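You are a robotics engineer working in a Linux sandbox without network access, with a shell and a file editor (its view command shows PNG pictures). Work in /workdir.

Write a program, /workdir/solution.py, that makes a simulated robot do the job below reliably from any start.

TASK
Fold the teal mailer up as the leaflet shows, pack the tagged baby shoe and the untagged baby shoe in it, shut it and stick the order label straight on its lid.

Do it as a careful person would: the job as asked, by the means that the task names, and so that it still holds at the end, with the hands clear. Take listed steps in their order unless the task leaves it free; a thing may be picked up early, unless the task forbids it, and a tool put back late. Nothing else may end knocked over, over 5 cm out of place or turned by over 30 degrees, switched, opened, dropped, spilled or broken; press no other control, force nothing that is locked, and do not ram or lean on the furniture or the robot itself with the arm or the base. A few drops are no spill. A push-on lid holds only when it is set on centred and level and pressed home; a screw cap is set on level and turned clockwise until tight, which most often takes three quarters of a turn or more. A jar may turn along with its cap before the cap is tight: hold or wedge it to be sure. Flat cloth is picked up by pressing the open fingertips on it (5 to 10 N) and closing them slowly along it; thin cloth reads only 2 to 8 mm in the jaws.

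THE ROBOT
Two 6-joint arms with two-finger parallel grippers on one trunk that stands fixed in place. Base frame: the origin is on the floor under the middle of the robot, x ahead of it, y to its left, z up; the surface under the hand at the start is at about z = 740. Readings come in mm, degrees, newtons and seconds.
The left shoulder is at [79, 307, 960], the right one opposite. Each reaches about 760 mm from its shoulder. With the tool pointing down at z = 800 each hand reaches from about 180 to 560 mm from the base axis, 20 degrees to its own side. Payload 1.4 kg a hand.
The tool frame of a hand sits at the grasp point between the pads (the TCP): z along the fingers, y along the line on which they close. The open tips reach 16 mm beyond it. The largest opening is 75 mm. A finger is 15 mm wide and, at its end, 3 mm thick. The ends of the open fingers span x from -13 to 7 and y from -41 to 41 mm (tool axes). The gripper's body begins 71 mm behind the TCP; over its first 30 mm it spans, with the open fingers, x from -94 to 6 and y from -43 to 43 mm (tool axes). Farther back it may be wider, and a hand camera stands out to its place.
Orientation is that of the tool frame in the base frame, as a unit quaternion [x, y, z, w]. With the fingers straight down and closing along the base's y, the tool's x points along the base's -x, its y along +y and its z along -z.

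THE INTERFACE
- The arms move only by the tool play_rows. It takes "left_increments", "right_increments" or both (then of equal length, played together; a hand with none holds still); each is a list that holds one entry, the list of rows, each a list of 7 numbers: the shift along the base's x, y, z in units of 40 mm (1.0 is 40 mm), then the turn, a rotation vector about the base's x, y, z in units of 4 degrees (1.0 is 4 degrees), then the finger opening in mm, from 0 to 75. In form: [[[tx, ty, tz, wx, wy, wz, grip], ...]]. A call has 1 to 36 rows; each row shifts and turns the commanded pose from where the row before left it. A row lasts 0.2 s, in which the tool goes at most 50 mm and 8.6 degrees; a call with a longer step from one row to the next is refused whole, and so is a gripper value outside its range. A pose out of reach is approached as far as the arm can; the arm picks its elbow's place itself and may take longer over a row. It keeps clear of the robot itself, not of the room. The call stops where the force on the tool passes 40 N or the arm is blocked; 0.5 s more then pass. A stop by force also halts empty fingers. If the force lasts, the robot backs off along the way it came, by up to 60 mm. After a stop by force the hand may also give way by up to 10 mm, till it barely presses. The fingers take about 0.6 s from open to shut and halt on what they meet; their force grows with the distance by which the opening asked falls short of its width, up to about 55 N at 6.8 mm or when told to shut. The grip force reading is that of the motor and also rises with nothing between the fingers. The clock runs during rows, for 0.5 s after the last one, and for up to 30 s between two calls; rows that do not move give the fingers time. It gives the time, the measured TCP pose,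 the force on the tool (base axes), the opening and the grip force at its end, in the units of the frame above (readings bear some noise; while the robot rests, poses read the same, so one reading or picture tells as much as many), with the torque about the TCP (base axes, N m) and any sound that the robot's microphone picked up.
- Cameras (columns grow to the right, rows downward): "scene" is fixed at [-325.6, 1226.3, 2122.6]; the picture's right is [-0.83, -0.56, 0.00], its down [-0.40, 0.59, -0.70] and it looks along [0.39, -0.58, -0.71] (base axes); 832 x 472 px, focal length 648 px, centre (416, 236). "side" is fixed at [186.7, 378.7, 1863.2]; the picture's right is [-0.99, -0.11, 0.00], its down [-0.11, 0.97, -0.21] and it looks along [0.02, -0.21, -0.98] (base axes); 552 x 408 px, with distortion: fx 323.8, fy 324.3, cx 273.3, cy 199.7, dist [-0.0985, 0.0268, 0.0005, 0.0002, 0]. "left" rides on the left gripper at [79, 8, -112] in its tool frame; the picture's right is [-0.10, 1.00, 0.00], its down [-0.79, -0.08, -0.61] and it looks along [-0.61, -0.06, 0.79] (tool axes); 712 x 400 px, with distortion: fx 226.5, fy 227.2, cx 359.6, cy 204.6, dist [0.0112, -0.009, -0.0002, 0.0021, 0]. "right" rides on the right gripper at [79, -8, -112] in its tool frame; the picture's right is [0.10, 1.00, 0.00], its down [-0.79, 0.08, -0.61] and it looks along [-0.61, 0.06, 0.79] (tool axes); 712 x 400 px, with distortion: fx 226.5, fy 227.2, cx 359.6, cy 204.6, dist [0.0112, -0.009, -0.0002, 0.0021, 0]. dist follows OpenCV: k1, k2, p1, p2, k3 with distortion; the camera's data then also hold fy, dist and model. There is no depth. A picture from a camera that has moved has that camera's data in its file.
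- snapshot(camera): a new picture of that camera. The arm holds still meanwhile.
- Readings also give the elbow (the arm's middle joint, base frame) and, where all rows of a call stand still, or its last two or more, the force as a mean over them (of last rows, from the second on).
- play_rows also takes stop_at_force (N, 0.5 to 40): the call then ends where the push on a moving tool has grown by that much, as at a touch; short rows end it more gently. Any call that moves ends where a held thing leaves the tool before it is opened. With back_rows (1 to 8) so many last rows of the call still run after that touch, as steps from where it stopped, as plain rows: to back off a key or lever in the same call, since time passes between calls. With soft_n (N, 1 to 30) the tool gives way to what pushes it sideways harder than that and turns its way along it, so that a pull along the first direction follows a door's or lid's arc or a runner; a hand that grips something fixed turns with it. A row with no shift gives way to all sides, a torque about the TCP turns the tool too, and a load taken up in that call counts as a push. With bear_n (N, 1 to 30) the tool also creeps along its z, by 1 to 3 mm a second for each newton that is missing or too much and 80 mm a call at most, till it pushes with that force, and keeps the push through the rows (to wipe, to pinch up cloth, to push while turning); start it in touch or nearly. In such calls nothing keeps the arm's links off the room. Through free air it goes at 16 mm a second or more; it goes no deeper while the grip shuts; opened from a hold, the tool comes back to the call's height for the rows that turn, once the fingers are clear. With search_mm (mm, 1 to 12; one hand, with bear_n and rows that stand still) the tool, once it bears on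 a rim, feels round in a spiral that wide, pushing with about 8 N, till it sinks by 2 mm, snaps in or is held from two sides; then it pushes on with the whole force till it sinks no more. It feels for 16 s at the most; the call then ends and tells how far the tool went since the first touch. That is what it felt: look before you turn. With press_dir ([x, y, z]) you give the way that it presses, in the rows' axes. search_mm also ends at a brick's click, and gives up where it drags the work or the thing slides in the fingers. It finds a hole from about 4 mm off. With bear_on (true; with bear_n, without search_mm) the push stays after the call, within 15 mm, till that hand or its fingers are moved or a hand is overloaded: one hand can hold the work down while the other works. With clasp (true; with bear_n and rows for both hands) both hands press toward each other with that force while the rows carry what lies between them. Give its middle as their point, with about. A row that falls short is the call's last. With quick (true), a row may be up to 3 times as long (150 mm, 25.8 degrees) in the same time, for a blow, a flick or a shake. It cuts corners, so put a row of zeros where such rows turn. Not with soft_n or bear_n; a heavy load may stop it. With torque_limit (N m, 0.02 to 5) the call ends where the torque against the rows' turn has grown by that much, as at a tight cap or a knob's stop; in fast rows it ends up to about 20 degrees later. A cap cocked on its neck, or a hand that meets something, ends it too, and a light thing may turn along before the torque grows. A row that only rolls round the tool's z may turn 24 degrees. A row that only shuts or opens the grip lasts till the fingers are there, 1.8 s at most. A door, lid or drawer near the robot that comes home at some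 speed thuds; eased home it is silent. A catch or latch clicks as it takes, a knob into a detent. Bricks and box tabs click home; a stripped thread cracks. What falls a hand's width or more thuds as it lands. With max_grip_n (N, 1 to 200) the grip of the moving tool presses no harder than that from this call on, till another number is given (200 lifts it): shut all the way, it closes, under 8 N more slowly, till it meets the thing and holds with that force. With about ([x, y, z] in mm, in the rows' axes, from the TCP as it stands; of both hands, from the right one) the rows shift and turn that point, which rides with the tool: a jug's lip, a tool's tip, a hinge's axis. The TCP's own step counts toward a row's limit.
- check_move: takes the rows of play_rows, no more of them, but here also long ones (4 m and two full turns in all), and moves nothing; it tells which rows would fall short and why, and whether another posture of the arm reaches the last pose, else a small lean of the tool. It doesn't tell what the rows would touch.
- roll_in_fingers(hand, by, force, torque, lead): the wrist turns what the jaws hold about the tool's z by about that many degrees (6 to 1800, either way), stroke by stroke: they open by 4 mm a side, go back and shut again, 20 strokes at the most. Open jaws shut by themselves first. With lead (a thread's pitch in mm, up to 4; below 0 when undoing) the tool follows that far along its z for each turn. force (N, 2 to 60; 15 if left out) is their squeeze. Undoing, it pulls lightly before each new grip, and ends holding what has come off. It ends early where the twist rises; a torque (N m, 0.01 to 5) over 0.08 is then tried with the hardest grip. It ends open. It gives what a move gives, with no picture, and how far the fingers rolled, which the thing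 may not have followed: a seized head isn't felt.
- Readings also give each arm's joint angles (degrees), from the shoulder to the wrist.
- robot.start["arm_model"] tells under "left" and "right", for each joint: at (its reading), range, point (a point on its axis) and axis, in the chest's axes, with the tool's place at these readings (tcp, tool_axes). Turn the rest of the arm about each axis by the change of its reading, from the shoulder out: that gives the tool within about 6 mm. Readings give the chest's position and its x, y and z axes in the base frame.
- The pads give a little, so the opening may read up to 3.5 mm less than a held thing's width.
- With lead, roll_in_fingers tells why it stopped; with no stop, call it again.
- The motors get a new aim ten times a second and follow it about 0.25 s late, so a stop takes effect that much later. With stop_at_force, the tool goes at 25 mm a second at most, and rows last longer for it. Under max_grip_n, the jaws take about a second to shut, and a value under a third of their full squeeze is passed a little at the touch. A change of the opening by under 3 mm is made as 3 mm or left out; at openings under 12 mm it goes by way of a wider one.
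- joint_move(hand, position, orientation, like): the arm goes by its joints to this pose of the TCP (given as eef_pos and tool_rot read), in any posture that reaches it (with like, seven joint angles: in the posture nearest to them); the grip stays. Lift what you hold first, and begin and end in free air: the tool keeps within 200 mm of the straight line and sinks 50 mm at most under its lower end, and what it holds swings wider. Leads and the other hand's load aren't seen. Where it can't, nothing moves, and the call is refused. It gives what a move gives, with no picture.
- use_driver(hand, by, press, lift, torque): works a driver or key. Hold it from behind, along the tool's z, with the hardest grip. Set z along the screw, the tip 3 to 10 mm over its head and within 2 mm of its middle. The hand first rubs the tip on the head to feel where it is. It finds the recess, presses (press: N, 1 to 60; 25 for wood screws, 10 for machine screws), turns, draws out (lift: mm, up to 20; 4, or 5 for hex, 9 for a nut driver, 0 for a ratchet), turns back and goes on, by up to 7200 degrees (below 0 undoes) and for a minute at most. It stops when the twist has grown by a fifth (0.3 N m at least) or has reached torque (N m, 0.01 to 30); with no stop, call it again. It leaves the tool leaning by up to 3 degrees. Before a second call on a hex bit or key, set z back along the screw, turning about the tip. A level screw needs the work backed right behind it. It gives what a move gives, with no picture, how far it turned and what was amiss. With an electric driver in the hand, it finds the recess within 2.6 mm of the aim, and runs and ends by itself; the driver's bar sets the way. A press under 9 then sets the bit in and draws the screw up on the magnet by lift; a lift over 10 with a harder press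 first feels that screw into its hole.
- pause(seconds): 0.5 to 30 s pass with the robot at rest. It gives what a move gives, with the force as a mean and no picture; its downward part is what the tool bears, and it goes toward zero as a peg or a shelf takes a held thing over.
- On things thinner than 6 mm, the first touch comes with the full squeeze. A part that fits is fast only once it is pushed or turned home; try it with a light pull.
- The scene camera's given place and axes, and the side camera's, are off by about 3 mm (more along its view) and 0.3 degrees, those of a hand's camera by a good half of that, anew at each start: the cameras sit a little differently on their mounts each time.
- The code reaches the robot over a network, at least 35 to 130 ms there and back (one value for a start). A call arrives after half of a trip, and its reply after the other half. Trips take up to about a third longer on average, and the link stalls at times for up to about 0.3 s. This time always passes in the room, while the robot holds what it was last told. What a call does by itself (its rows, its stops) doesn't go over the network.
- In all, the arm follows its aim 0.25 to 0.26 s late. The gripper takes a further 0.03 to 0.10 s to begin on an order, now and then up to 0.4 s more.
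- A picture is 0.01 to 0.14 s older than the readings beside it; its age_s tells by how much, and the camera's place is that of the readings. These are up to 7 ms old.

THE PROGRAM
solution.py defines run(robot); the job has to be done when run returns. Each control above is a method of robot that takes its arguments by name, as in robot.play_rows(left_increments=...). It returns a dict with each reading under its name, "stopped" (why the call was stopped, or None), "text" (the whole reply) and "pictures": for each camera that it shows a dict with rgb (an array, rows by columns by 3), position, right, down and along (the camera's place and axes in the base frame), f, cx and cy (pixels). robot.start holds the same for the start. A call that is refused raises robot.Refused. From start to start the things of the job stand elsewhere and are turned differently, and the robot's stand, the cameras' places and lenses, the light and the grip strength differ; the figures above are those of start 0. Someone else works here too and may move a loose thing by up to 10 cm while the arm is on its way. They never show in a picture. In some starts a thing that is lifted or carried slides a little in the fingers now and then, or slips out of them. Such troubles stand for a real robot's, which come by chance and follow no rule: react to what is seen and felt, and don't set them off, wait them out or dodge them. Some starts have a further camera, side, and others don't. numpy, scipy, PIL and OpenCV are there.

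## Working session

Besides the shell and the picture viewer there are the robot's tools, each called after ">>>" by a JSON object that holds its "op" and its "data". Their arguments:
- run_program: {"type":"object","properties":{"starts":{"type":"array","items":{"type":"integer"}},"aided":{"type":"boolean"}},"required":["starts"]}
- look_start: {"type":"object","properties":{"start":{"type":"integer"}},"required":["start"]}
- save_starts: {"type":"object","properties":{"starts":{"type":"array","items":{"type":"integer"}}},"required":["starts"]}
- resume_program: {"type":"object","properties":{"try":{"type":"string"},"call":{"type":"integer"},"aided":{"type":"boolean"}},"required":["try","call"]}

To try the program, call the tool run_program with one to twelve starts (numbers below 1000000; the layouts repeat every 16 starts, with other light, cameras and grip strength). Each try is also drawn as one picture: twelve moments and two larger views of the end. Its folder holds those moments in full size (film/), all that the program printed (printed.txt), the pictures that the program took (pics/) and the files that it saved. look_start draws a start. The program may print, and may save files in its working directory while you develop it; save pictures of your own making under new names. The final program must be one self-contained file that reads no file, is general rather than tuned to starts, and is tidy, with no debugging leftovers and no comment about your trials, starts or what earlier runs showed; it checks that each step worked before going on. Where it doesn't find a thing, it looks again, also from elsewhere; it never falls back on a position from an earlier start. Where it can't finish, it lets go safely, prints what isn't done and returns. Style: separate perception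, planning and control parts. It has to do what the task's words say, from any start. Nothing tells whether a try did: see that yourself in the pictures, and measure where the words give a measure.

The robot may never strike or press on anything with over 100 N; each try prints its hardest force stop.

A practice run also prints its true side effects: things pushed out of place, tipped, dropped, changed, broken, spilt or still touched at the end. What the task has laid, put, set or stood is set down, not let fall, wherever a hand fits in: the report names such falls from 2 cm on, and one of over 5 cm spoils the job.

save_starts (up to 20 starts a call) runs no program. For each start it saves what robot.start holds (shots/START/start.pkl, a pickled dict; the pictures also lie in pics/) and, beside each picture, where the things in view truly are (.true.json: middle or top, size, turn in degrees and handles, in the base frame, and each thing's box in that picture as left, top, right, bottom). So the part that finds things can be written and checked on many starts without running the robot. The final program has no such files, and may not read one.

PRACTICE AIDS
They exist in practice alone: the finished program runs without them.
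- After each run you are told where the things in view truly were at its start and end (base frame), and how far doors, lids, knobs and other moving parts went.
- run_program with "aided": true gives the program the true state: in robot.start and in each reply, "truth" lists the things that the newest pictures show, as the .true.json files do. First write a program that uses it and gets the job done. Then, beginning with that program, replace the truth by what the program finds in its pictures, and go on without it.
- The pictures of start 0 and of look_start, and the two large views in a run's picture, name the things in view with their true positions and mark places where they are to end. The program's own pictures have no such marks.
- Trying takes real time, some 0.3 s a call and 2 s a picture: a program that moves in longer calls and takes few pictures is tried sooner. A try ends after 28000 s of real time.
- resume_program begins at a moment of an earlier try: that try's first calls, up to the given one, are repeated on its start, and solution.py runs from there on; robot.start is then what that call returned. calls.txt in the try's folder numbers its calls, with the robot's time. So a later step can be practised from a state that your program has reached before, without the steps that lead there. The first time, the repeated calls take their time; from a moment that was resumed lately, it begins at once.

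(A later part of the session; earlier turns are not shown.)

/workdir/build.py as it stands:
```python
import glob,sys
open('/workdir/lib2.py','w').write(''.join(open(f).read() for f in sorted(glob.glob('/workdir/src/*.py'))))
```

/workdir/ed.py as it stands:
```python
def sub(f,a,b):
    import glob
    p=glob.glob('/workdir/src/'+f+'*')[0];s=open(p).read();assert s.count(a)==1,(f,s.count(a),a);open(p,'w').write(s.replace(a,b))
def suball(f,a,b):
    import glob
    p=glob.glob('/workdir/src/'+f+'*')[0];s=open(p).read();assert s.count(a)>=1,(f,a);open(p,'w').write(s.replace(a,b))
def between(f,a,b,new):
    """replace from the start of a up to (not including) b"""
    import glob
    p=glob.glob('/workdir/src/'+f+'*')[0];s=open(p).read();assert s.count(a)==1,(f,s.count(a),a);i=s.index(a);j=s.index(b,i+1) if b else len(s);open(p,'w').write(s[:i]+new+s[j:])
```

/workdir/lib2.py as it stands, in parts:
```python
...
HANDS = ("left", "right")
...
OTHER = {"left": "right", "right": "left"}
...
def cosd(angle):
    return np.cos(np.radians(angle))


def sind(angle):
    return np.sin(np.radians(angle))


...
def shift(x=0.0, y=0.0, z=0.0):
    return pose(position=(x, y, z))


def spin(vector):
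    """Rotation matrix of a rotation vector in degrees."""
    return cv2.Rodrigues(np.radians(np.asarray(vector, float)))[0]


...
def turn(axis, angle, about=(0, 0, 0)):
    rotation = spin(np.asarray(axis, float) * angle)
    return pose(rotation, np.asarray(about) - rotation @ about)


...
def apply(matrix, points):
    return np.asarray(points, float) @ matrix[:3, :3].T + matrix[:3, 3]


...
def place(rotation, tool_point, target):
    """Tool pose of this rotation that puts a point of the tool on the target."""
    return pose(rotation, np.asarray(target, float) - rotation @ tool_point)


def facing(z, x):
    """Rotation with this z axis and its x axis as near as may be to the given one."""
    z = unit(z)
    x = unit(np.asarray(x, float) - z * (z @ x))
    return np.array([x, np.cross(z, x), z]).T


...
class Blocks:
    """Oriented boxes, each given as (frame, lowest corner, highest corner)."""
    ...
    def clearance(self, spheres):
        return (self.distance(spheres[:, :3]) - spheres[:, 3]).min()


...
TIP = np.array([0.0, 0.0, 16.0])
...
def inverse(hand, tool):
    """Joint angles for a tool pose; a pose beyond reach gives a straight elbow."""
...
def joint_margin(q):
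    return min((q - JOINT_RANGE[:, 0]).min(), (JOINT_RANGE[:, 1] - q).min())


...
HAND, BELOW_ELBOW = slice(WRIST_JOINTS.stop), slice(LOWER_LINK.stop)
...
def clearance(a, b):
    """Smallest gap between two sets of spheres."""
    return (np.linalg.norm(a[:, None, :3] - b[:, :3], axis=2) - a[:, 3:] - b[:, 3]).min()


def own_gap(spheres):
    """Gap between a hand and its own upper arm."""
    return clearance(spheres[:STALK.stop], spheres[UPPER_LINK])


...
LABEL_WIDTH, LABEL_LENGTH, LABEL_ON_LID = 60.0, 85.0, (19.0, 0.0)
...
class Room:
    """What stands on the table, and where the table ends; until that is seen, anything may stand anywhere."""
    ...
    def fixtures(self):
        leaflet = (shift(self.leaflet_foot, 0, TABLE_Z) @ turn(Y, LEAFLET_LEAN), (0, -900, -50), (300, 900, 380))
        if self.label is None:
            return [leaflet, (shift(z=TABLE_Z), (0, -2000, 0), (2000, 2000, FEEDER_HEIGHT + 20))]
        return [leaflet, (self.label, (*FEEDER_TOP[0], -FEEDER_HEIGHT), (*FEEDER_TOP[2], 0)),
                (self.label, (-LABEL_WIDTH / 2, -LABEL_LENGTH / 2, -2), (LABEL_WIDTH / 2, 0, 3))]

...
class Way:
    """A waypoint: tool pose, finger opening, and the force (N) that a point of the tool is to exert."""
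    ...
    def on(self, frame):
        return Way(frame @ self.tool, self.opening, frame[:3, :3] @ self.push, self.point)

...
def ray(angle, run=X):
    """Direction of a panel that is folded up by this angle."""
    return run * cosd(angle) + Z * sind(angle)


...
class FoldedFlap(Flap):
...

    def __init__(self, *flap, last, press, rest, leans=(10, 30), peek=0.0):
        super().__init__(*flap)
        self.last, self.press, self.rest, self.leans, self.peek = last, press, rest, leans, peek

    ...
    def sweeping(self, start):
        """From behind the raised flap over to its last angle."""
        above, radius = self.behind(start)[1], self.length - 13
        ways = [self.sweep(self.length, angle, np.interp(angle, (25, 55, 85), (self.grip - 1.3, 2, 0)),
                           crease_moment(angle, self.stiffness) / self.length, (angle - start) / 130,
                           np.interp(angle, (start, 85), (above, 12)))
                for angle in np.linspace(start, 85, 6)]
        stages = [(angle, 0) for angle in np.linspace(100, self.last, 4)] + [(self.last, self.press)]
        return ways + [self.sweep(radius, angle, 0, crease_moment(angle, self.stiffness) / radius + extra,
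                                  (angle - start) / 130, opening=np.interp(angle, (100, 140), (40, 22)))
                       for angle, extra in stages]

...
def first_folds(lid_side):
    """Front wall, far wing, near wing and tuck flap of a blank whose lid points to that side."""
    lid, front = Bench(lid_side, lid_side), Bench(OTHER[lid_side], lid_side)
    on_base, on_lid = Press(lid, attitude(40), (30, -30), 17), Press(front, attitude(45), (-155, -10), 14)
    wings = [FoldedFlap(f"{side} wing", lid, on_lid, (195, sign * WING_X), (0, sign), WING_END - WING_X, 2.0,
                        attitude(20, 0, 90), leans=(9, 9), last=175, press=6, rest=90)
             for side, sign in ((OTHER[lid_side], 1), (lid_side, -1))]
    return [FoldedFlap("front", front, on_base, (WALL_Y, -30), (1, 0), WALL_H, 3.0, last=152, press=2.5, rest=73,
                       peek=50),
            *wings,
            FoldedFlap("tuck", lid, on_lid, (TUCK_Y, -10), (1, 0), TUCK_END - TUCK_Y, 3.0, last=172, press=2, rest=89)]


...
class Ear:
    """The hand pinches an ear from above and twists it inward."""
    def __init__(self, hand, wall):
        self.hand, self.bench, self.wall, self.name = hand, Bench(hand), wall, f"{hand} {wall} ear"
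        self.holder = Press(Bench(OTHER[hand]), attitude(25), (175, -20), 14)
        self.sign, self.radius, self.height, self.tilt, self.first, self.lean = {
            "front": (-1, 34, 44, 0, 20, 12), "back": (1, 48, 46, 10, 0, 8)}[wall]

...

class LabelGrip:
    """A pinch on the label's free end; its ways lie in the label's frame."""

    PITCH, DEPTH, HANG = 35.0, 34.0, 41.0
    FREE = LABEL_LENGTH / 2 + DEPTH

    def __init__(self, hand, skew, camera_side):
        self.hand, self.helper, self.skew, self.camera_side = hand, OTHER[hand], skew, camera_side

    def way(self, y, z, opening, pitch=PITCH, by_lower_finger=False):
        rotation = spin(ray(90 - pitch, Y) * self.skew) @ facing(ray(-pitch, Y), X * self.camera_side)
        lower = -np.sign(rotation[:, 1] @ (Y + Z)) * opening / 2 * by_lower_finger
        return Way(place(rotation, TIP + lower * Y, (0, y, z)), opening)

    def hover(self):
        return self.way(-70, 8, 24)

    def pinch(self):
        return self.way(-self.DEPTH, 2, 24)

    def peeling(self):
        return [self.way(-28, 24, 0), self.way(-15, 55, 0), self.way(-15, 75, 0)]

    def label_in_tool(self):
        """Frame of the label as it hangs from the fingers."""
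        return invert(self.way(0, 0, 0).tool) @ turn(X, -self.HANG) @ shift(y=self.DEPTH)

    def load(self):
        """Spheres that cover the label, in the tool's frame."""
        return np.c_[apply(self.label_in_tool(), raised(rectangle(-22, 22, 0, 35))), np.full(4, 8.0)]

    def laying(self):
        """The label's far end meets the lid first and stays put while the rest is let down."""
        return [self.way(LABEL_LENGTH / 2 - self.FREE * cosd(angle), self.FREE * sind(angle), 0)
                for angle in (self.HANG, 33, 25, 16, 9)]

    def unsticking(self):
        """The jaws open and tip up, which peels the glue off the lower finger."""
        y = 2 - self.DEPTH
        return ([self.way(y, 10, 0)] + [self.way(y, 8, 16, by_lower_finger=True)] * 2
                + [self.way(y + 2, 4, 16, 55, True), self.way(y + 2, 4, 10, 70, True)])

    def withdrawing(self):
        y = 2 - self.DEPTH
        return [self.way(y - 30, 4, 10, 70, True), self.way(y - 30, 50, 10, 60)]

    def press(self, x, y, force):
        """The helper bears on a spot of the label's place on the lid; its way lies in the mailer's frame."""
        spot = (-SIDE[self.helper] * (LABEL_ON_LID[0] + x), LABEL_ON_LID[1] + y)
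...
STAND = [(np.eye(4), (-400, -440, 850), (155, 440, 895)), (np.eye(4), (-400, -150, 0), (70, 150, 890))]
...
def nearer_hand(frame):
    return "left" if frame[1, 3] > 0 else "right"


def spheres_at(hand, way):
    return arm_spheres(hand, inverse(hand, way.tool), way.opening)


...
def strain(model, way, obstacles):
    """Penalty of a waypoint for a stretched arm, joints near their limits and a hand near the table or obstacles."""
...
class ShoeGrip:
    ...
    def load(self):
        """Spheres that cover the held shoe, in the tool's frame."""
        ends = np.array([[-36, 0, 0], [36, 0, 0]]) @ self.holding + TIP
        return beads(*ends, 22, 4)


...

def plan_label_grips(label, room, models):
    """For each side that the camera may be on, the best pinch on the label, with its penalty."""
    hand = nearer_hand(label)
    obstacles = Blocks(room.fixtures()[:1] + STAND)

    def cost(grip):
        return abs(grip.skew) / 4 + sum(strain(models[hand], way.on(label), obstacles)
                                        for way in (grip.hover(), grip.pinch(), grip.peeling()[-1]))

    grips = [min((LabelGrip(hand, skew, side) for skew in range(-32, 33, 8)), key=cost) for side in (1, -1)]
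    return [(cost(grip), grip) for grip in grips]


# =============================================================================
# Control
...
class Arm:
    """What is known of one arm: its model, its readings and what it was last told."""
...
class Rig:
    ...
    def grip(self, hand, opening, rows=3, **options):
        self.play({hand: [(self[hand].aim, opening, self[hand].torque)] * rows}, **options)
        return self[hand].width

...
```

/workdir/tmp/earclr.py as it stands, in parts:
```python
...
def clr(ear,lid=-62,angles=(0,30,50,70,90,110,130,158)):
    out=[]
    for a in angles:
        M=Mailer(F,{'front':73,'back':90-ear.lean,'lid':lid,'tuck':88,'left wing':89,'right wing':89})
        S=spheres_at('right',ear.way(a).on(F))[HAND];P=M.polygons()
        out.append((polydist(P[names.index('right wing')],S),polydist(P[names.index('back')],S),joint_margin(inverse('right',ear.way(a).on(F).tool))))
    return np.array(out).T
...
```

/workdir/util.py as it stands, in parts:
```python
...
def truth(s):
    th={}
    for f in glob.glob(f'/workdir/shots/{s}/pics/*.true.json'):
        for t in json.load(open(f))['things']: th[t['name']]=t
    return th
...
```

```bash
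cd /workdir; cat src/a_geometry.py
```

```text
"""Folds a card mailer, packs two baby shoes in it, shuts it and labels it.

The parts, in order: geometry, models of the things, perception, planning, control, the job.
"""

import contextlib
import copy
import itertools
import re

import cv2
import numpy as np
from scipy.optimize import least_squares
from scipy.spatial.transform import Rotation

# =============================================================================
# Geometry (mm and degrees; poses are 4 x 4 matrices)
# =============================================================================

X, Y, Z = np.eye(3)
HANDS = ("left", "right")
SIDE = {"left": 1, "right": -1}
OTHER = {"left": "right", "right": "left"}
TABLE_Z = 740.0


class Failed(Exception):
    """A step could not be done."""


def unit(v):
    v = np.asarray(v, float)
    return v / np.linalg.norm(v, axis=-1, keepdims=True)


def cosd(angle):
    return np.cos(np.radians(angle))


def sind(angle):
    return np.sin(np.radians(angle))


def wrap(angle):
    return (angle + 180.0) % 360.0 - 180.0


def pose(rotation=np.eye(3), position=(0, 0, 0)):
    matrix = np.eye(4)
    matrix[:3, :3] = rotation
    matrix[:3, 3] = position
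    return matrix


def shift(x=0.0, y=0.0, z=0.0):
    return pose(position=(x, y, z))


def spin(vector):
    """Rotation matrix of a rotation vector in degrees."""
    return cv2.Rodrigues(np.radians(np.asarray(vector, float)))[0]


def spin_vector(rotation):
    return np.degrees(Rotation.from_matrix(rotation).as_rotvec())


def turn(axis, angle, about=(0, 0, 0)):
    rotation = spin(np.asarray(axis, float) * angle)
    return pose(rotation, np.asarray(about) - rotation @ about)


def invert(matrix):
    return pose(matrix[:3, :3].T, -matrix[:3, :3].T @ matrix[:3, 3])


def apply(matrix, points):
    return np.asarray(points, float) @ matrix[:3, :3].T + matrix[:3, 3]


def planar(x, y, yaw):
    """Frame lying on the table."""
    return shift(x, y, TABLE_Z) @ turn(Z, yaw)


def heading(matrix):
    return np.degrees(np.arctan2(matrix[1, 0], matrix[0, 0]))


def gap(a, b):
    """Distance and angle between two poses."""
    return (np.linalg.norm(a[:3, 3] - b[:3, 3]),
            np.linalg.norm(spin_vector(b[:3, :3] @ a[:3, :3].T)))


def blend(a, b, t):
    rotation = spin(t * spin_vector(b[:3, :3] @ a[:3, :3].T)) @ a[:3, :3]
    return pose(rotation, a[:3, 3] + t * (b[:3, 3] - a[:3, 3]))


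def place(rotation, tool_point, target):
    """Tool pose of this rotation that puts a point of the tool on the target."""
    return pose(rotation, np.asarray(target, float) - rotation @ tool_point)


def facing(z, x):
    """Rotation with this z axis and its x axis as near as may be to the given one."""
    z = unit(z)
    x = unit(np.asarray(x, float) - z * (z @ x))
    return np.array([x, np.cross(z, x), z]).T


def rectangle(x0, x1, y0, y1):
    return np.array([[x0, y0], [x1, y0], [x1, y1], [x0, y1]], float)


def raised(points, z=0.0):
    return np.c_[points, np.full(len(points), z)]


class Blocks:
    """Oriented boxes, each given as (frame, lowest corner, highest corner)."""

    def __init__(self, boxes):
        self.inverses = np.array([invert(frame) for frame, _, _ in boxes])
        self.low, self.high = (np.array([box[k] for box in boxes], float)[:, None] for k in (1, 2))

    def distance(self, points):
        """Distance of each point from the nearest box, negative inside it."""
        local = points @ self.inverses[:, :3, :3].transpose(0, 2, 1) + self.inverses[:, None, :3, 3]
        outside = np.maximum(self.low - local, local - self.high)
        return (np.linalg.norm(np.maximum(outside, 0), axis=2) + np.minimum(outside.max(2), 0)).min(0)

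    def clearance(self, spheres):
        return (self.distance(spheres[:, :3]) - spheres[:, 3]).min()


# =============================================================================
# Arm kinematics
# =============================================================================

DOWN = np.diag([-1.0, 1.0, -1.0])
TIP = np.array([0.0, 0.0, 16.0])
JOINT_RANGE = np.array([[-148, 173], [-88, 118], [22, 175], [-88, 88], [2, 178], [-118, 118.0]])
UPPER_ARM = 264.0
FOREARM = np.array([245.0, 0.0, 60.0])
WRIST = 74.0
WRIST_IN_TOOL = np.array([-44.0, 0.0, -166.3])


def arm_root(hand):
    return np.array([60.0, 300.0 * SIDE[hand], 960.0])


def chain(hand, q):
    """Tool pose, and the places of shoulder, elbow and the two wrist joints."""
    side = SIDE[hand]
    swing = spin(Z * -side * q[0])
    shoulder = arm_root(hand) + swing @ (20.0, 0, 0)
    elbow = shoulder + swing @ spin(Y * q[1]) @ (0, 0, UPPER_ARM)
    wrist = elbow + swing @ spin(Y * (q[1] + q[2] - 90)) @ FOREARM
    pitched = swing @ spin(Y * (q[1] + q[2] + q[3] - 180))
    cross = wrist - pitched @ (0, 0, WRIST)
    rotation = pitched @ spin(X * side * (q[4] - 90)) @ spin(Z * side * q[5]) @ DOWN
    return pose(rotation, cross - rotation @ WRIST_IN_TOOL), np.array([shoulder, elbow, wrist, cross])


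def forward(hand, q):
    return chain(hand, q)[0]


def inverse(hand, tool):
    """Joint angles for a tool pose; a pose beyond reach gives a straight elbow."""
    side = SIDE[hand]
    cross = apply(tool, WRIST_IN_TOOL) - arm_root(hand)
    azimuth = np.degrees(np.arctan2(cross[1], cross[0]))
    m = spin(Z * -azimuth) @ tool[:3, :3] @ DOWN
    lean = np.degrees(np.arcsin(np.clip(-m[1, 2], -1, 1)))
    pitch = np.degrees(np.arctan2(m[0, 2], m[2, 2]))
    roll = np.degrees(np.arctan2(m[1, 0], m[1, 1]))
    out = np.hypot(cross[0], cross[1]) - 20 + WRIST * sind(pitch)
    up = cross[2] + WRIST * cosd(pitch)
    forearm = np.linalg.norm(FOREARM)
    bend = np.arccos(np.clip((out**2 + up**2 - UPPER_ARM**2 - forearm**2) / (2 * UPPER_ARM * forearm), -1, 1))
    shoulder = np.degrees(np.arctan2(out, up)
                          - np.arctan2(forearm * np.sin(bend), UPPER_ARM + forearm * np.cos(bend)))
    elbow = np.degrees(bend + np.arctan2(FOREARM[2], FOREARM[0]))
    return np.array([-side * azimuth, shoulder, elbow, pitch + 180 - shoulder - elbow,
                     90 + side * lean, side * roll])


def joint_torque(hand, q, point, force):
    """Torques (N m) with which the joints make a point of the tool exert a force."""
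    tool, (shoulder, elbow, wrist, cross) = chain(hand, q)
    side = SIDE[hand]
    swing = spin(Z * -side * q[0])
    pitched = swing @ spin(Y * (q[1] + q[2] + q[3] - 180))
    axes = np.array([-side * Z, *[swing[:, 1]] * 3, side * pitched[:, 0], -side * tool[:3, 2]])
    levers = apply(tool, point) - np.array([arm_root(hand), shoulder, elbow, wrist, cross, cross])
    return np.cross(axes, levers) @ force / 1000


def joint_margin(q):
    return min((q - JOINT_RANGE[:, 0]).min(), (JOINT_RANGE[:, 1] - q).min())


def gravity_torque(hand, q):
    """Rough torque (N m) of the arm's own weight on each joint."""
    tool, joints = chain(hand, q)
    swing = spin(Z * -SIDE[hand] * q[0])
    out = joints @ swing[:, 0]
    grip = apply(tool, (-44, 0, -100))
    masses = np.array([1.3, 1.0, 0.5, 1.0])
    places = np.array([out[:2].mean(), out[1:3].mean(), out[3], grip @ swing[:, 0]])
    pitching = [masses[i:] @ (places[i:] - out[i]) for i in range(3)]
    leaning = -SIDE[hand] * (grip - joints[3]) @ swing[:, 1] * cosd(q[1] + q[2] + q[3] - 180)
    return 0.00981 * np.array([0, *pitching, leaning, 0])


def beads(a, b, radius, count):
    """Spheres (x, y, z, radius) along a line."""
    return np.c_[np.linspace(a, b, count), np.broadcast_to(radius, count)]


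_FINGER = np.vstack([beads((3, 2, 13), (-3, 11, -60), np.linspace(3, 12, 8), 8),
                     beads((-5, 2, 13), (-74, 11, -60), np.linspace(3, 12, 10), 10),
                     beads((-20, 8, -40), (-35, 8, -40), 9, 2), beads((-20, 11, -60), (-56, 11, -60), 12, 3),
                     [[2, 22, -61, 5]]])
_PALM = np.vstack([beads((-78, y, -86), (-10, y, -86), 20, 4) for y in (-27, 0, 27)]
                  + [beads((2, -38, -64), (2, 38, -64), 4, 2)])
_MOTOR = beads((-44, 0, -120), (-44, 0, -175), 33, 3)
_STALK = np.vstack([beads((0, 0, -125), (65, 0, -125), 15, 4), [[88, 0, -124, 24]]])

# The parts among an arm's spheres.
_ENDS = np.cumsum([0, len(_FINGER), len(_FINGER), len(_PALM), len(_MOTOR), len(_STALK), 3, 5, 4])
*FINGERS, PALM, MOTOR, STALK, WRIST_JOINTS, LOWER_LINK, UPPER_LINK = map(slice, _ENDS, _ENDS[1:])
HAND, BELOW_ELBOW = slice(WRIST_JOINTS.stop), slice(LOWER_LINK.stop)


def arm_spheres(hand, q, opening):
    """Spheres that cover an arm, from the fingers to the shoulder."""
    tool, (shoulder, elbow, wrist, cross) = chain(hand, q)
    local = np.vstack([(_FINGER + (0, opening / 2, 0, 0)) * (1, sign, 1, 1) for sign in (1, -1)]
                      + [_PALM, _MOTOR, _STALK])
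    swing = spin(Z * -SIDE[hand] * q[0])
    ahead = np.cross(swing[:, 1], unit(wrist - cross))
    crook = elbow + swing @ spin(Y * (q[1] + q[2] - 90)) @ (50, 0, FOREARM[2])
    return np.vstack([carried(tool, local),
                      [[*(cross + reach * ahead), 37] for reach in (45, 72)], [[*wrist, 50]],
                      beads(crook, wrist, 38, 5), beads(elbow, shoulder, 48, 4)])


def carried(frame, spheres):
    return np.c_[apply(frame, spheres[:, :3]), spheres[:, 3]]


def clearance(a, b):
    """Smallest gap between two sets of spheres."""
    return (np.linalg.norm(a[:, None, :3] - b[:, :3], axis=2) - a[:, 3:] - b[:, 3]).min()


def own_gap(spheres):
    """Gap between a hand and its own upper arm."""
    return clearance(spheres[:STALK.stop], spheres[UPPER_LINK])


class ArmModel:
    """Maps motor readings to the true poses of a hand and its camera.

    Its parameters: the joints' offsets, their sag under load, and errors in the camera's mount and the arm's."""

    PLAY = np.array([0.18, 0.06, 0.03, 0.08, 0.08, 0.08])
    PRIOR = np.array([0.0] * 6 + [0.05, 0.05, 0.3, 0.3] + [0.0] * 12)
    SPREAD = np.array([0.3, 1, 1, 4, 4, 4] + [0.03, 0.05, 0.2, 0.2] + [2] * 3 + [0.2] * 3 + [12, 12, 6, 1, 1, 1])

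    def __init__(self, hand, mount):
        self.hand, self.mount = hand, mount
        self.finger_shift = np.zeros(3)
        self.adopt(self.PRIOR)

    def adopt(self, params):
        self.params = params
        self.true_mount = pose(spin(params[13:16]) @ self.mount[:3, :3], self.mount[:3, 3] + params[10:13])
        self.root = shift(*params[16:19]) @ turn(params[19:22], 1, arm_root(self.hand))
        return self

    def joint_error(self, torque, lag=0.0):
        return self.params[:6] + np.r_[0, self.params[6:10], 0] * torque + self.PLAY * np.tanh(lag / 0.2)

    def camera(self, posture):
        q, torque, lag = posture
        return self.root @ forward(self.hand, q + self.joint_error(torque, lag)) @ self.true_mount

    def camera_in_tool(self):
        return shift(*self.finger_shift) @ self.mount

    def tool(self, posture):
        return self.camera(posture) @ invert(self.camera_in_tool())

    def tool_at(self, q):
        return self.tool((q, gravity_torque(self.hand, q), 0.0))

    def joints(self, tool):
        """Motor angles at which the fingers truly take this pose."""
        q = inverse(self.hand, invert(self.root) @ tool @ self.camera_in_tool() @ invert(self.true_mount))
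        return q - self.joint_error(gravity_torque(self.hand, q - self.params[:6]))

    def reach(self, tool):
        """The same within the joints' ranges: at a limit the fingertips keep their place and the hand leans."""
        low, high = JOINT_RANGE.T + [[2], [-2]]
        q = self.joints(tool)
        for _ in range(12):
            if joint_margin(q) > 1.5:
                break
            q = self.joints(place(self.tool_at(np.clip(q, low, high))[:3, :3], TIP, apply(tool, TIP)))
        return np.clip(q, low, high)

    def spheres(self, q, opening):
        """Spheres that cover the arm at these motor angles."""
        return carried(self.root, arm_spheres(self.hand, q + self.params[:6], opening))
```

```bash
cd /workdir; cat tmp/earclr.py; ls runs | tail -30; cat tmp/v.py | head -50
```

```text
import sys;sys.path.insert(0,'/workdir')
from lib2 import *
np.set_printoptions(suppress=True,precision=0,linewidth=200)
F=planar(380,0,-90);names=list(PANELS)
def polydist(poly,P):
    n=unit(np.cross(poly[1]-poly[0],poly[2]-poly[0]));u=unit(poly[1]-poly[0]);v=np.cross(n,u)
    q=np.c_[(poly-poly[0])@u,(poly-poly[0])@v].astype(np.float32)
    d2=np.array([max(0,-cv2.pointPolygonTest(q,(float((p-poly[0])@u),float((p-poly[0])@v)),True)) for p in P[:,:3]])
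    return (np.hypot(d2,(P[:,:3]-poly[0])@n)-P[:,3]).min()
def clr(ear,lid=-62,angles=(0,30,50,70,90,110,130,158)):
    out=[]
    for a in angles:
        M=Mailer(F,{'front':73,'back':90-ear.lean,'lid':lid,'tuck':88,'left wing':89,'right wing':89})
        S=spheres_at('right',ear.way(a).on(F))[HAND];P=M.polygons()
        out.append((polydist(P[names.index('right wing')],S),polydist(P[names.index('back')],S),joint_margin(inverse('right',ear.way(a).on(F).tool))))
    return np.array(out).T
if __name__=='__main__':
  for r,h,t,l in((48,46,10,8),(48,46,20,8),(48,46,30,8),(48,50,20,14),(48,46,20,20),(48,46,10,20),(48,46,10,30),(52,46,25,12)):
    e=Ear('right','back');e.radius,e.height,e.tilt,e.lean=r,h,t,l
    print(r,h,t,l,*clr(e))
077_start5
077_start9
078_start3
078_start4
078_start5
078_start9
079_start3
080_start10
080_start11
080_start2
080_start3
080_start4
080_start5
080_start6
080_start7
081_start3
082_start10
083_start16
083_start17
083_start19
083_start21
083_start23
083_start24
083_start25
083_start26
083_start28
083_start29
083_start30
083_start31
084_start17
import sys;sys.path[:0]=['/workdir']
from off import *
def view(items,cols=2,scale=1,model=True,crop=None):
    ims=[]
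    for run,ns in items:
        M=metas(run)
        for m in M:
            if m['n'] in ns:
                p=pic(m);im=draw(p,Mailer(*m['mailer']) if model and m['mailer'] else None)
                if m['camera']!='scene': im=im[::-1,::-1].copy()
                cv2.putText(im,f"{run} {m['n']} {m['camera']}",(5,15),0,.5,(255,0,0),1);ims.append(im)
    sheet(ims,cols,scale=scale)
if __name__=='__main__':
    a=sys.argv[1:];model='-n' not in a;a=[x for x in a if x!='-n']
    view([(x.split(':')[0],list(map(int,x.split(':')[1].split(',')))) for x in a],model=model)
```

```bash
cd /workdir; cat > tmp/ec2.py <<'E'
import sys;sys.path.insert(0,'/workdir/tmp')
from earclr import *
for r,h,t,l in((48,46,28,8),(50,46,28,8),(50,46,30,6),(50,44,32,8),(52,44,30,8),(52,42,35,8)):
    e=Ear('right','back');e.radius,e.height,e.tilt,e.lean=r,h,t,l
    print(r,h,t,l,*clr(e))
E
python3 tmp/ec2.py; grep -h "Lw=\|Rw=" runs/083_start17/log.txt | cut -c1-220 | head -40
```

```text
48 46 28 8 [10. 16. 19. 18. 16. 14. 12.  7.] [25. 25. 25. 25. 25. 21. 16.  3.] [42. 63. 64. 64. 64. 52. 36. 10.]
50 46 28 8 [11. 18. 21. 20. 18. 16. 14.  9.] [27. 27. 27. 27. 27. 23. 17.  4.] [42. 63. 64. 63. 64. 52. 36. 10.]
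50 46 30 6 [14. 21. 23. 22. 20. 18. 16. 12.] [28. 28. 28. 28. 28. 24. 18.  4.] [46. 65. 59. 58. 64. 57. 39.  9.]
50 44 32 8 [16. 23. 25. 24. 22. 20. 18. 14.] [28. 28. 28. 28. 28. 24. 18.  4.] [44. 65. 59. 58. 64. 56. 38.  7.]
52 44 30 8 [15. 22. 25. 23. 22. 20. 17. 13.] [29. 29. 29. 29. 29. 25. 18.  5.] [43. 66. 61. 60. 66. 54. 37.  8.]
52 42 35 8 [22. 29. 29. 28. 26. 24. 22. 19.] [31. 31. 31. 31. 31. 27. 20.  5.] [45. 62. 55. 54. 60. 59. 38.  4.]
  look 148 lr (430,4,9) mv 3/0 err(2,1,0) tilt 0 Rw=0/0 [n161 ov0.93]  0.9s
  look 156 l (431,5,9) mv 1/0 err(3,0,0) tilt 0 Rw=14/13 [n104 ov0.82]  0.4s
  look 159 l (430,4,9) mv 2/0 err(2,-0,0) tilt 0 Rw=90/90 [n155 ov0.83]  0.6s
  look 161 l (428,3,9) mv 2/0 err(0,-1,0) tilt 0 Lw=2/0 [n138 ov0.97]  0.4s
  look 166 l (429,4,9) mv 0/0 err(1,0,1) tilt 0 Lw=4/1 [n134 ov0.97]  0.4s
  look 171 l (429,3,8) mv 1/1 err(-0,-0,-0) tilt 0 Lw=5/1 [n135 ov0.97]  0.6s
  look 176 l (431,3,8) mv 2/0 err(1,0,1) tilt 0 Lw=14/12 [n133 ov0.98]  0.4s
  look 179 l (431,2,7) mv 1/0 err(1,0,1) tilt 0 Lw=86/88 [n205 ov0.88]  0.6s
  look 426 lr (368,-21,-31) mv 64/24 err(-1,-1,1) tilt 0 lid=1/-2 Rw=92/84 [n268 ov0.88]  2.5s
  look 442 r (439,46,-69) mv 4/1 err(-3,0,2) tilt 0 lid=4 Rw=91/84 [n163 ov0.94]  0.6s
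  look 451 l (439,48,-69) mv 2/0 err(-4,-1,0) tilt 0 Rw=91/84 [n133 ov0.91]  0.3s
  look 460 lr (376,-15,-29) mv 64/27 err(-1,-2,-1) tilt 0 lid=3/-1 Rw=91/84 [n229 ov0.91]  2.7s
TRUE tagged b(9,22,-180)z23 untagged(8,-25,2)z23 order la(252,-139,-35)z75 lid=-2 T=90 B=91 Lw=85 Rw=84 Lbe=90 Rbe=90 Lo=90 Ro=90 Lt=88 Rt=88 Ri=91 Rfe=90 F=90 Lfe=90 Li=92
```

```bash
cd /workdir; cat > tmp/e1.py <<'E'
import sys;sys.path.insert(0,'/workdir')
from ed import *
sub('d_rec','"back": (1, 48, 46, 10, 0, 8)','"back": (1, 50, 45, 30, 0, 8)')
sub('d_rec','last=175, press=6, rest=90','last=175, press=9, rest=90')
sub('d_rec','+ [(self.last, self.press)]','+ [(self.last, self.press)] * self.dwell')
sub('d_rec','last, press, rest, leans=(10, 30), peek=0.0):','last, press, rest, dwell=1, leans=(10, 30), peek=0.0):')
sub('d_rec','self.last, self.press, self.rest, self.leans, self.peek = last, press, rest, leans, peek','self.last, self.press, self.rest = last, press, rest\n        self.dwell, self.leans, self.peek = dwell, leans, peek')
sub('d_rec','press=9, rest=90','press=9, rest=90, dwell=4')
between('d_rec','class LabelGrip:','    def label_in_tool','''class LabelGrip:
    """A pinch on the label's free end; its ways lie in the label's frame.

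    Where there is no room for a flat hand, a steep one scoops the end up on its lower finger first."""

    PITCH, DEPTH, HANG = 35.0, 34.0, 41.0
    FREE = LABEL_LENGTH / 2 + DEPTH

    def __init__(self, hand, skew, camera_side, steepness=PITCH):
        self.hand, self.helper, self.skew, self.camera_side = hand, OTHER[hand], skew, camera_side
        self.steepness = steepness
        self.opening = max(24.0, (10 * sind(steepness) + 6) / cosd(steepness))

    def way(self, y, z, opening, pitch=PITCH, by_lower_finger=False):
        rotation = spin(ray(90 - pitch, Y) * self.skew) @ facing(ray(-pitch, Y), X * self.camera_side)
        lower = -np.sign(rotation[:, 1] @ (Y + Z)) * opening / 2 * by_lower_finger
        return Way(place(rotation, TIP + lower * Y, (0, y, z)), opening)

    def under_edge(self, y, z, opening):
        """The lower finger with a spot just above its tip at this place, taken from the label's edge."""
        tip = (0, y - LABEL_LENGTH / 2, z) + 10 * ray(-self.steepness, Y)
        return self.way(*tip[1:], opening, self.steepness, True)

    def hover(self):
        return self.under_edge(*np.array([-40, 40 * sind(self.steepness) ** 3]) * (cosd(self.steepness), 1), self.opening)

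    def reaching(self):
        return [self.under_edge(-7, -2, self.opening), self.under_edge(-2, -1.5, self.opening)]

    def scooping(self):
        """The edge is led along the curve that it takes as the label bends up."""
        return [self.under_edge(1.5 + 13 * (bend / 70) ** 2, 22 * bend / 70, opening) for bend, opening in
                zip(np.linspace(0, self.steepness, 5), np.linspace(self.opening, 8, 5))] + [self.pinch()]

    def pinch(self):
        return self.under_edge(1.5 + 13 * (self.steepness / 70) ** 2, 22 * self.steepness / 70, 0)

    def peeling(self):
        return [self.way(y, z, 0, self.steepness) for y, z in ((-22, 28), (-8, 55), (-8, 75))]

''')
between('d_rou','def plan_label_grips',None,'''def plan_label_grips(label, room, models):
    """For each side that the camera may be on, the best pinch on the label, with its penalty."""
    hand = nearer_hand(label)
    obstacles = Blocks(room.fixtures()[:1] + STAND)

    def cost(grip):
        return (abs(grip.skew) / 4 + (grip.steepness - grip.PITCH) / 1.5
                + sum(strain(models[hand], way.on(label), obstacles)
                      for way in (grip.hover(), grip.reaching()[0], grip.peeling()[-1])))

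    grips = [min((LabelGrip(hand, skew, side, steepness) for skew in range(-32, 33, 8) for steepness in range(35, 76, 10)),
                 key=cost) for side in (1, -1)]
    return [(cost(grip), grip) for grip in grips]
''')
E
python3 tmp/e1.py; python3 build.py; cat > tmp/lg.py <<'E'
import sys;sys.path.insert(0,'/workdir')
from lib2 import *
from util import load,truth
np.set_printoptions(suppress=True,precision=0,linewidth=200)
for n in range(16):
    st=load(n);models={h:Arm(h,st).model for h in HANDS};t=truth(n)['order label'];lab=shift(*t['centre'])@turn(Z,t['yaw'])
    room=Room(None,900,lab)
    out=[]
    for c,g in plan_label_grips(lab,room,models):
        ws=[w.on(lab) for w in(g.hover(),g.reaching()[0],g.peeling()[-1])]
        out.append(f'cost {c:.0f} skew {g.skew} p {g.steepness} stand {[round(Blocks(STAND).clearance(spheres_at(g.hand,w)[BELOW_ELBOW])) for w in ws]} mg {[round(joint_margin(inverse(g.hand,w.tool))) for w in ws]} own {min(round(own_gap(spheres_at(g.hand,w))) for w in ws)}')
    print(n,np.array(t['centre'][:2]),t['yaw'],' | '.join(out))
g=LabelGrip('right',0,1,35)
for p in(35,55,75):
    g=LabelGrip('right',0,1,p);print(p,g.opening,*[(apply(w.tool,TIP)[1:],round(w.opening)) for w in[g.hover()]+g.reaching()+g.scooping()])
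E
python3 tmp/lg.py
```

```text
0 [ 259. -203.] -98.0 cost 42 skew -32 p 75 stand [17, 20, 62] mg [26, 35, 18] own 53 | cost 88 skew 24 p 75 stand [7, 9, 41] mg [11, 5, 20] own 25
1 [ 544. -260.] -63.0 cost 2 skew -8 p 35 stand [89, 104, 163] mg [14, 15, 16] own 158 | cost 0 skew 0 p 35 stand [142, 157, 211] mg [41, 46, 52] own 199
2 [ 468. -314.] -97.0 cost 1 skew 0 p 35 stand [47, 55, 127] mg [11, 17, 26] own 107 | cost 4 skew 8 p 35 stand [38, 47, 119] mg [10, 15, 25] own 101
3 [ 542. -427.] -55.0 cost 273 skew -32 p 35 stand [73, 88, 137] mg [-3, -1, 1] own 171 | cost 0 skew 0 p 35 stand [170, 190, 224] mg [36, 37, 38] own 186
4 [ 294. -413.] -64.0 cost 459 skew -32 p 75 stand [13, 17, 35] mg [-6, -6, -4] own 24 | cost 17 skew 16 p 55 stand [47, 23, 82] mg [35, 42, 28] own 56
5 [ 556. -224.] -81.0 cost 0 skew 0 p 35 stand [102, 119, 180] mg [30, 32, 32] own 174 | cost 0 skew 0 p 35 stand [111, 130, 189] mg [31, 33, 32] own 175
6 [ 549. -369.] -115.0 cost 0 skew 0 p 35 stand [138, 154, 208] mg [39, 44, 47] own 197 | cost 0 skew 0 p 35 stand [100, 116, 175] mg [16, 17, 18] own 165
7 [ 469. -362.] -78.0 cost 2 skew 0 p 35 stand [44, 50, 122] mg [10, 12, 14] own 99 | cost 0 skew 0 p 35 stand [67, 75, 142] mg [24, 28, 36] own 138
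8 [ 488. -315.] -90.0 cost 0 skew 0 p 35 stand [51, 63, 133] mg [13, 19, 28] own 114 | cost 0 skew 0 p 35 stand [53, 65, 134] mg [14, 20, 30] own 120
9 [ 281. -271.] -53.0 cost 117 skew 0 p 75 stand [12, 4, 71] mg [1, 2, 3] own 39 | cost 22 skew 32 p 55 stand [49, 33, 89] mg [33, 41, 26] own 23
10 [ 451. -165.] -117.0 cost 0 skew 0 p 35 stand [77, 99, 141] mg [35, 36, 38] own 146 | cost 222 skew 32 p 35 stand [3, 9, 78] mg [-1, 2, 5] own 103
11 [ 397. -433.] -67.0 cost 304 skew -32 p 45 stand [23, 9, 88] mg [-4, 0, 3] own 59 | cost 0 skew 0 p 35 stand [24, 46, 97] mg [34, 35, 37] own 103
12 [ 503. -207.] -91.0 cost 0 skew 0 p 35 stand [73, 86, 151] mg [26, 31, 40] own 160 | cost 0 skew 0 p 35 stand [62, 76, 143] mg [17, 21, 21] own 132
13 [ 423. -174.] -67.0 cost 7 skew 0 p 45 stand [70, 65, 134] mg [12, 16, 29] own 93 | cost 3 skew 8 p 35 stand [46, 52, 121] mg [10, 15, 24] own 99
14 [ 445. -402.] -97.0 cost 6 skew -24 p 35 stand [44, 58, 124] mg [14, 19, 28] own 119 | cost 1 skew 0 p 35 stand [37, 39, 114] mg [11, 16, 25] own 104
15 [ 431. -416.] -56.0 cost 470 skew -32 p 45 stand [29, 21, 96] mg [-12, -9, -5] own 90 | cost 0 skew 0 p 35 stand [59, 79, 122] mg [33, 34, 35] own 133
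35 24.0 (array([-60.,  12.]), 24) (array([-34.,   2.]), 24) (array([-29.,   3.]), 24) (array([-26.,   4.]), 24) (array([-27.,   5.]), 20) (array([-27.,   6.]), 16) (array([-28.,   7.]), 12) (array([-27.,   9.]), 8) (array([-30.,   5.]), 0)
55 24.74216084114773 (array([-50.,  21.]), 25) (array([-34.,  -3.]), 25) (array([-29.,  -3.]), 25) (array([-25.,  -1.]), 25) (array([-26.,   2.]), 21) (array([-27.,   5.]), 16) (array([-26.,   8.]), 12) (array([-24.,  11.]), 8) (array([-27.,   9.]), 0)
75 60.50272790662642 (array([-21.,  34.]), 61) (array([-18.,  -4.]), 61) (array([-13.,  -3.]), 61) (array([-9., -2.]), 61) (array([-15.,   2.]), 47) (array([-18.,   7.]), 34) (array([-20.,  11.]), 21) (array([-20.,  15.]), 8) (array([-23.,  14.]), 0)
```

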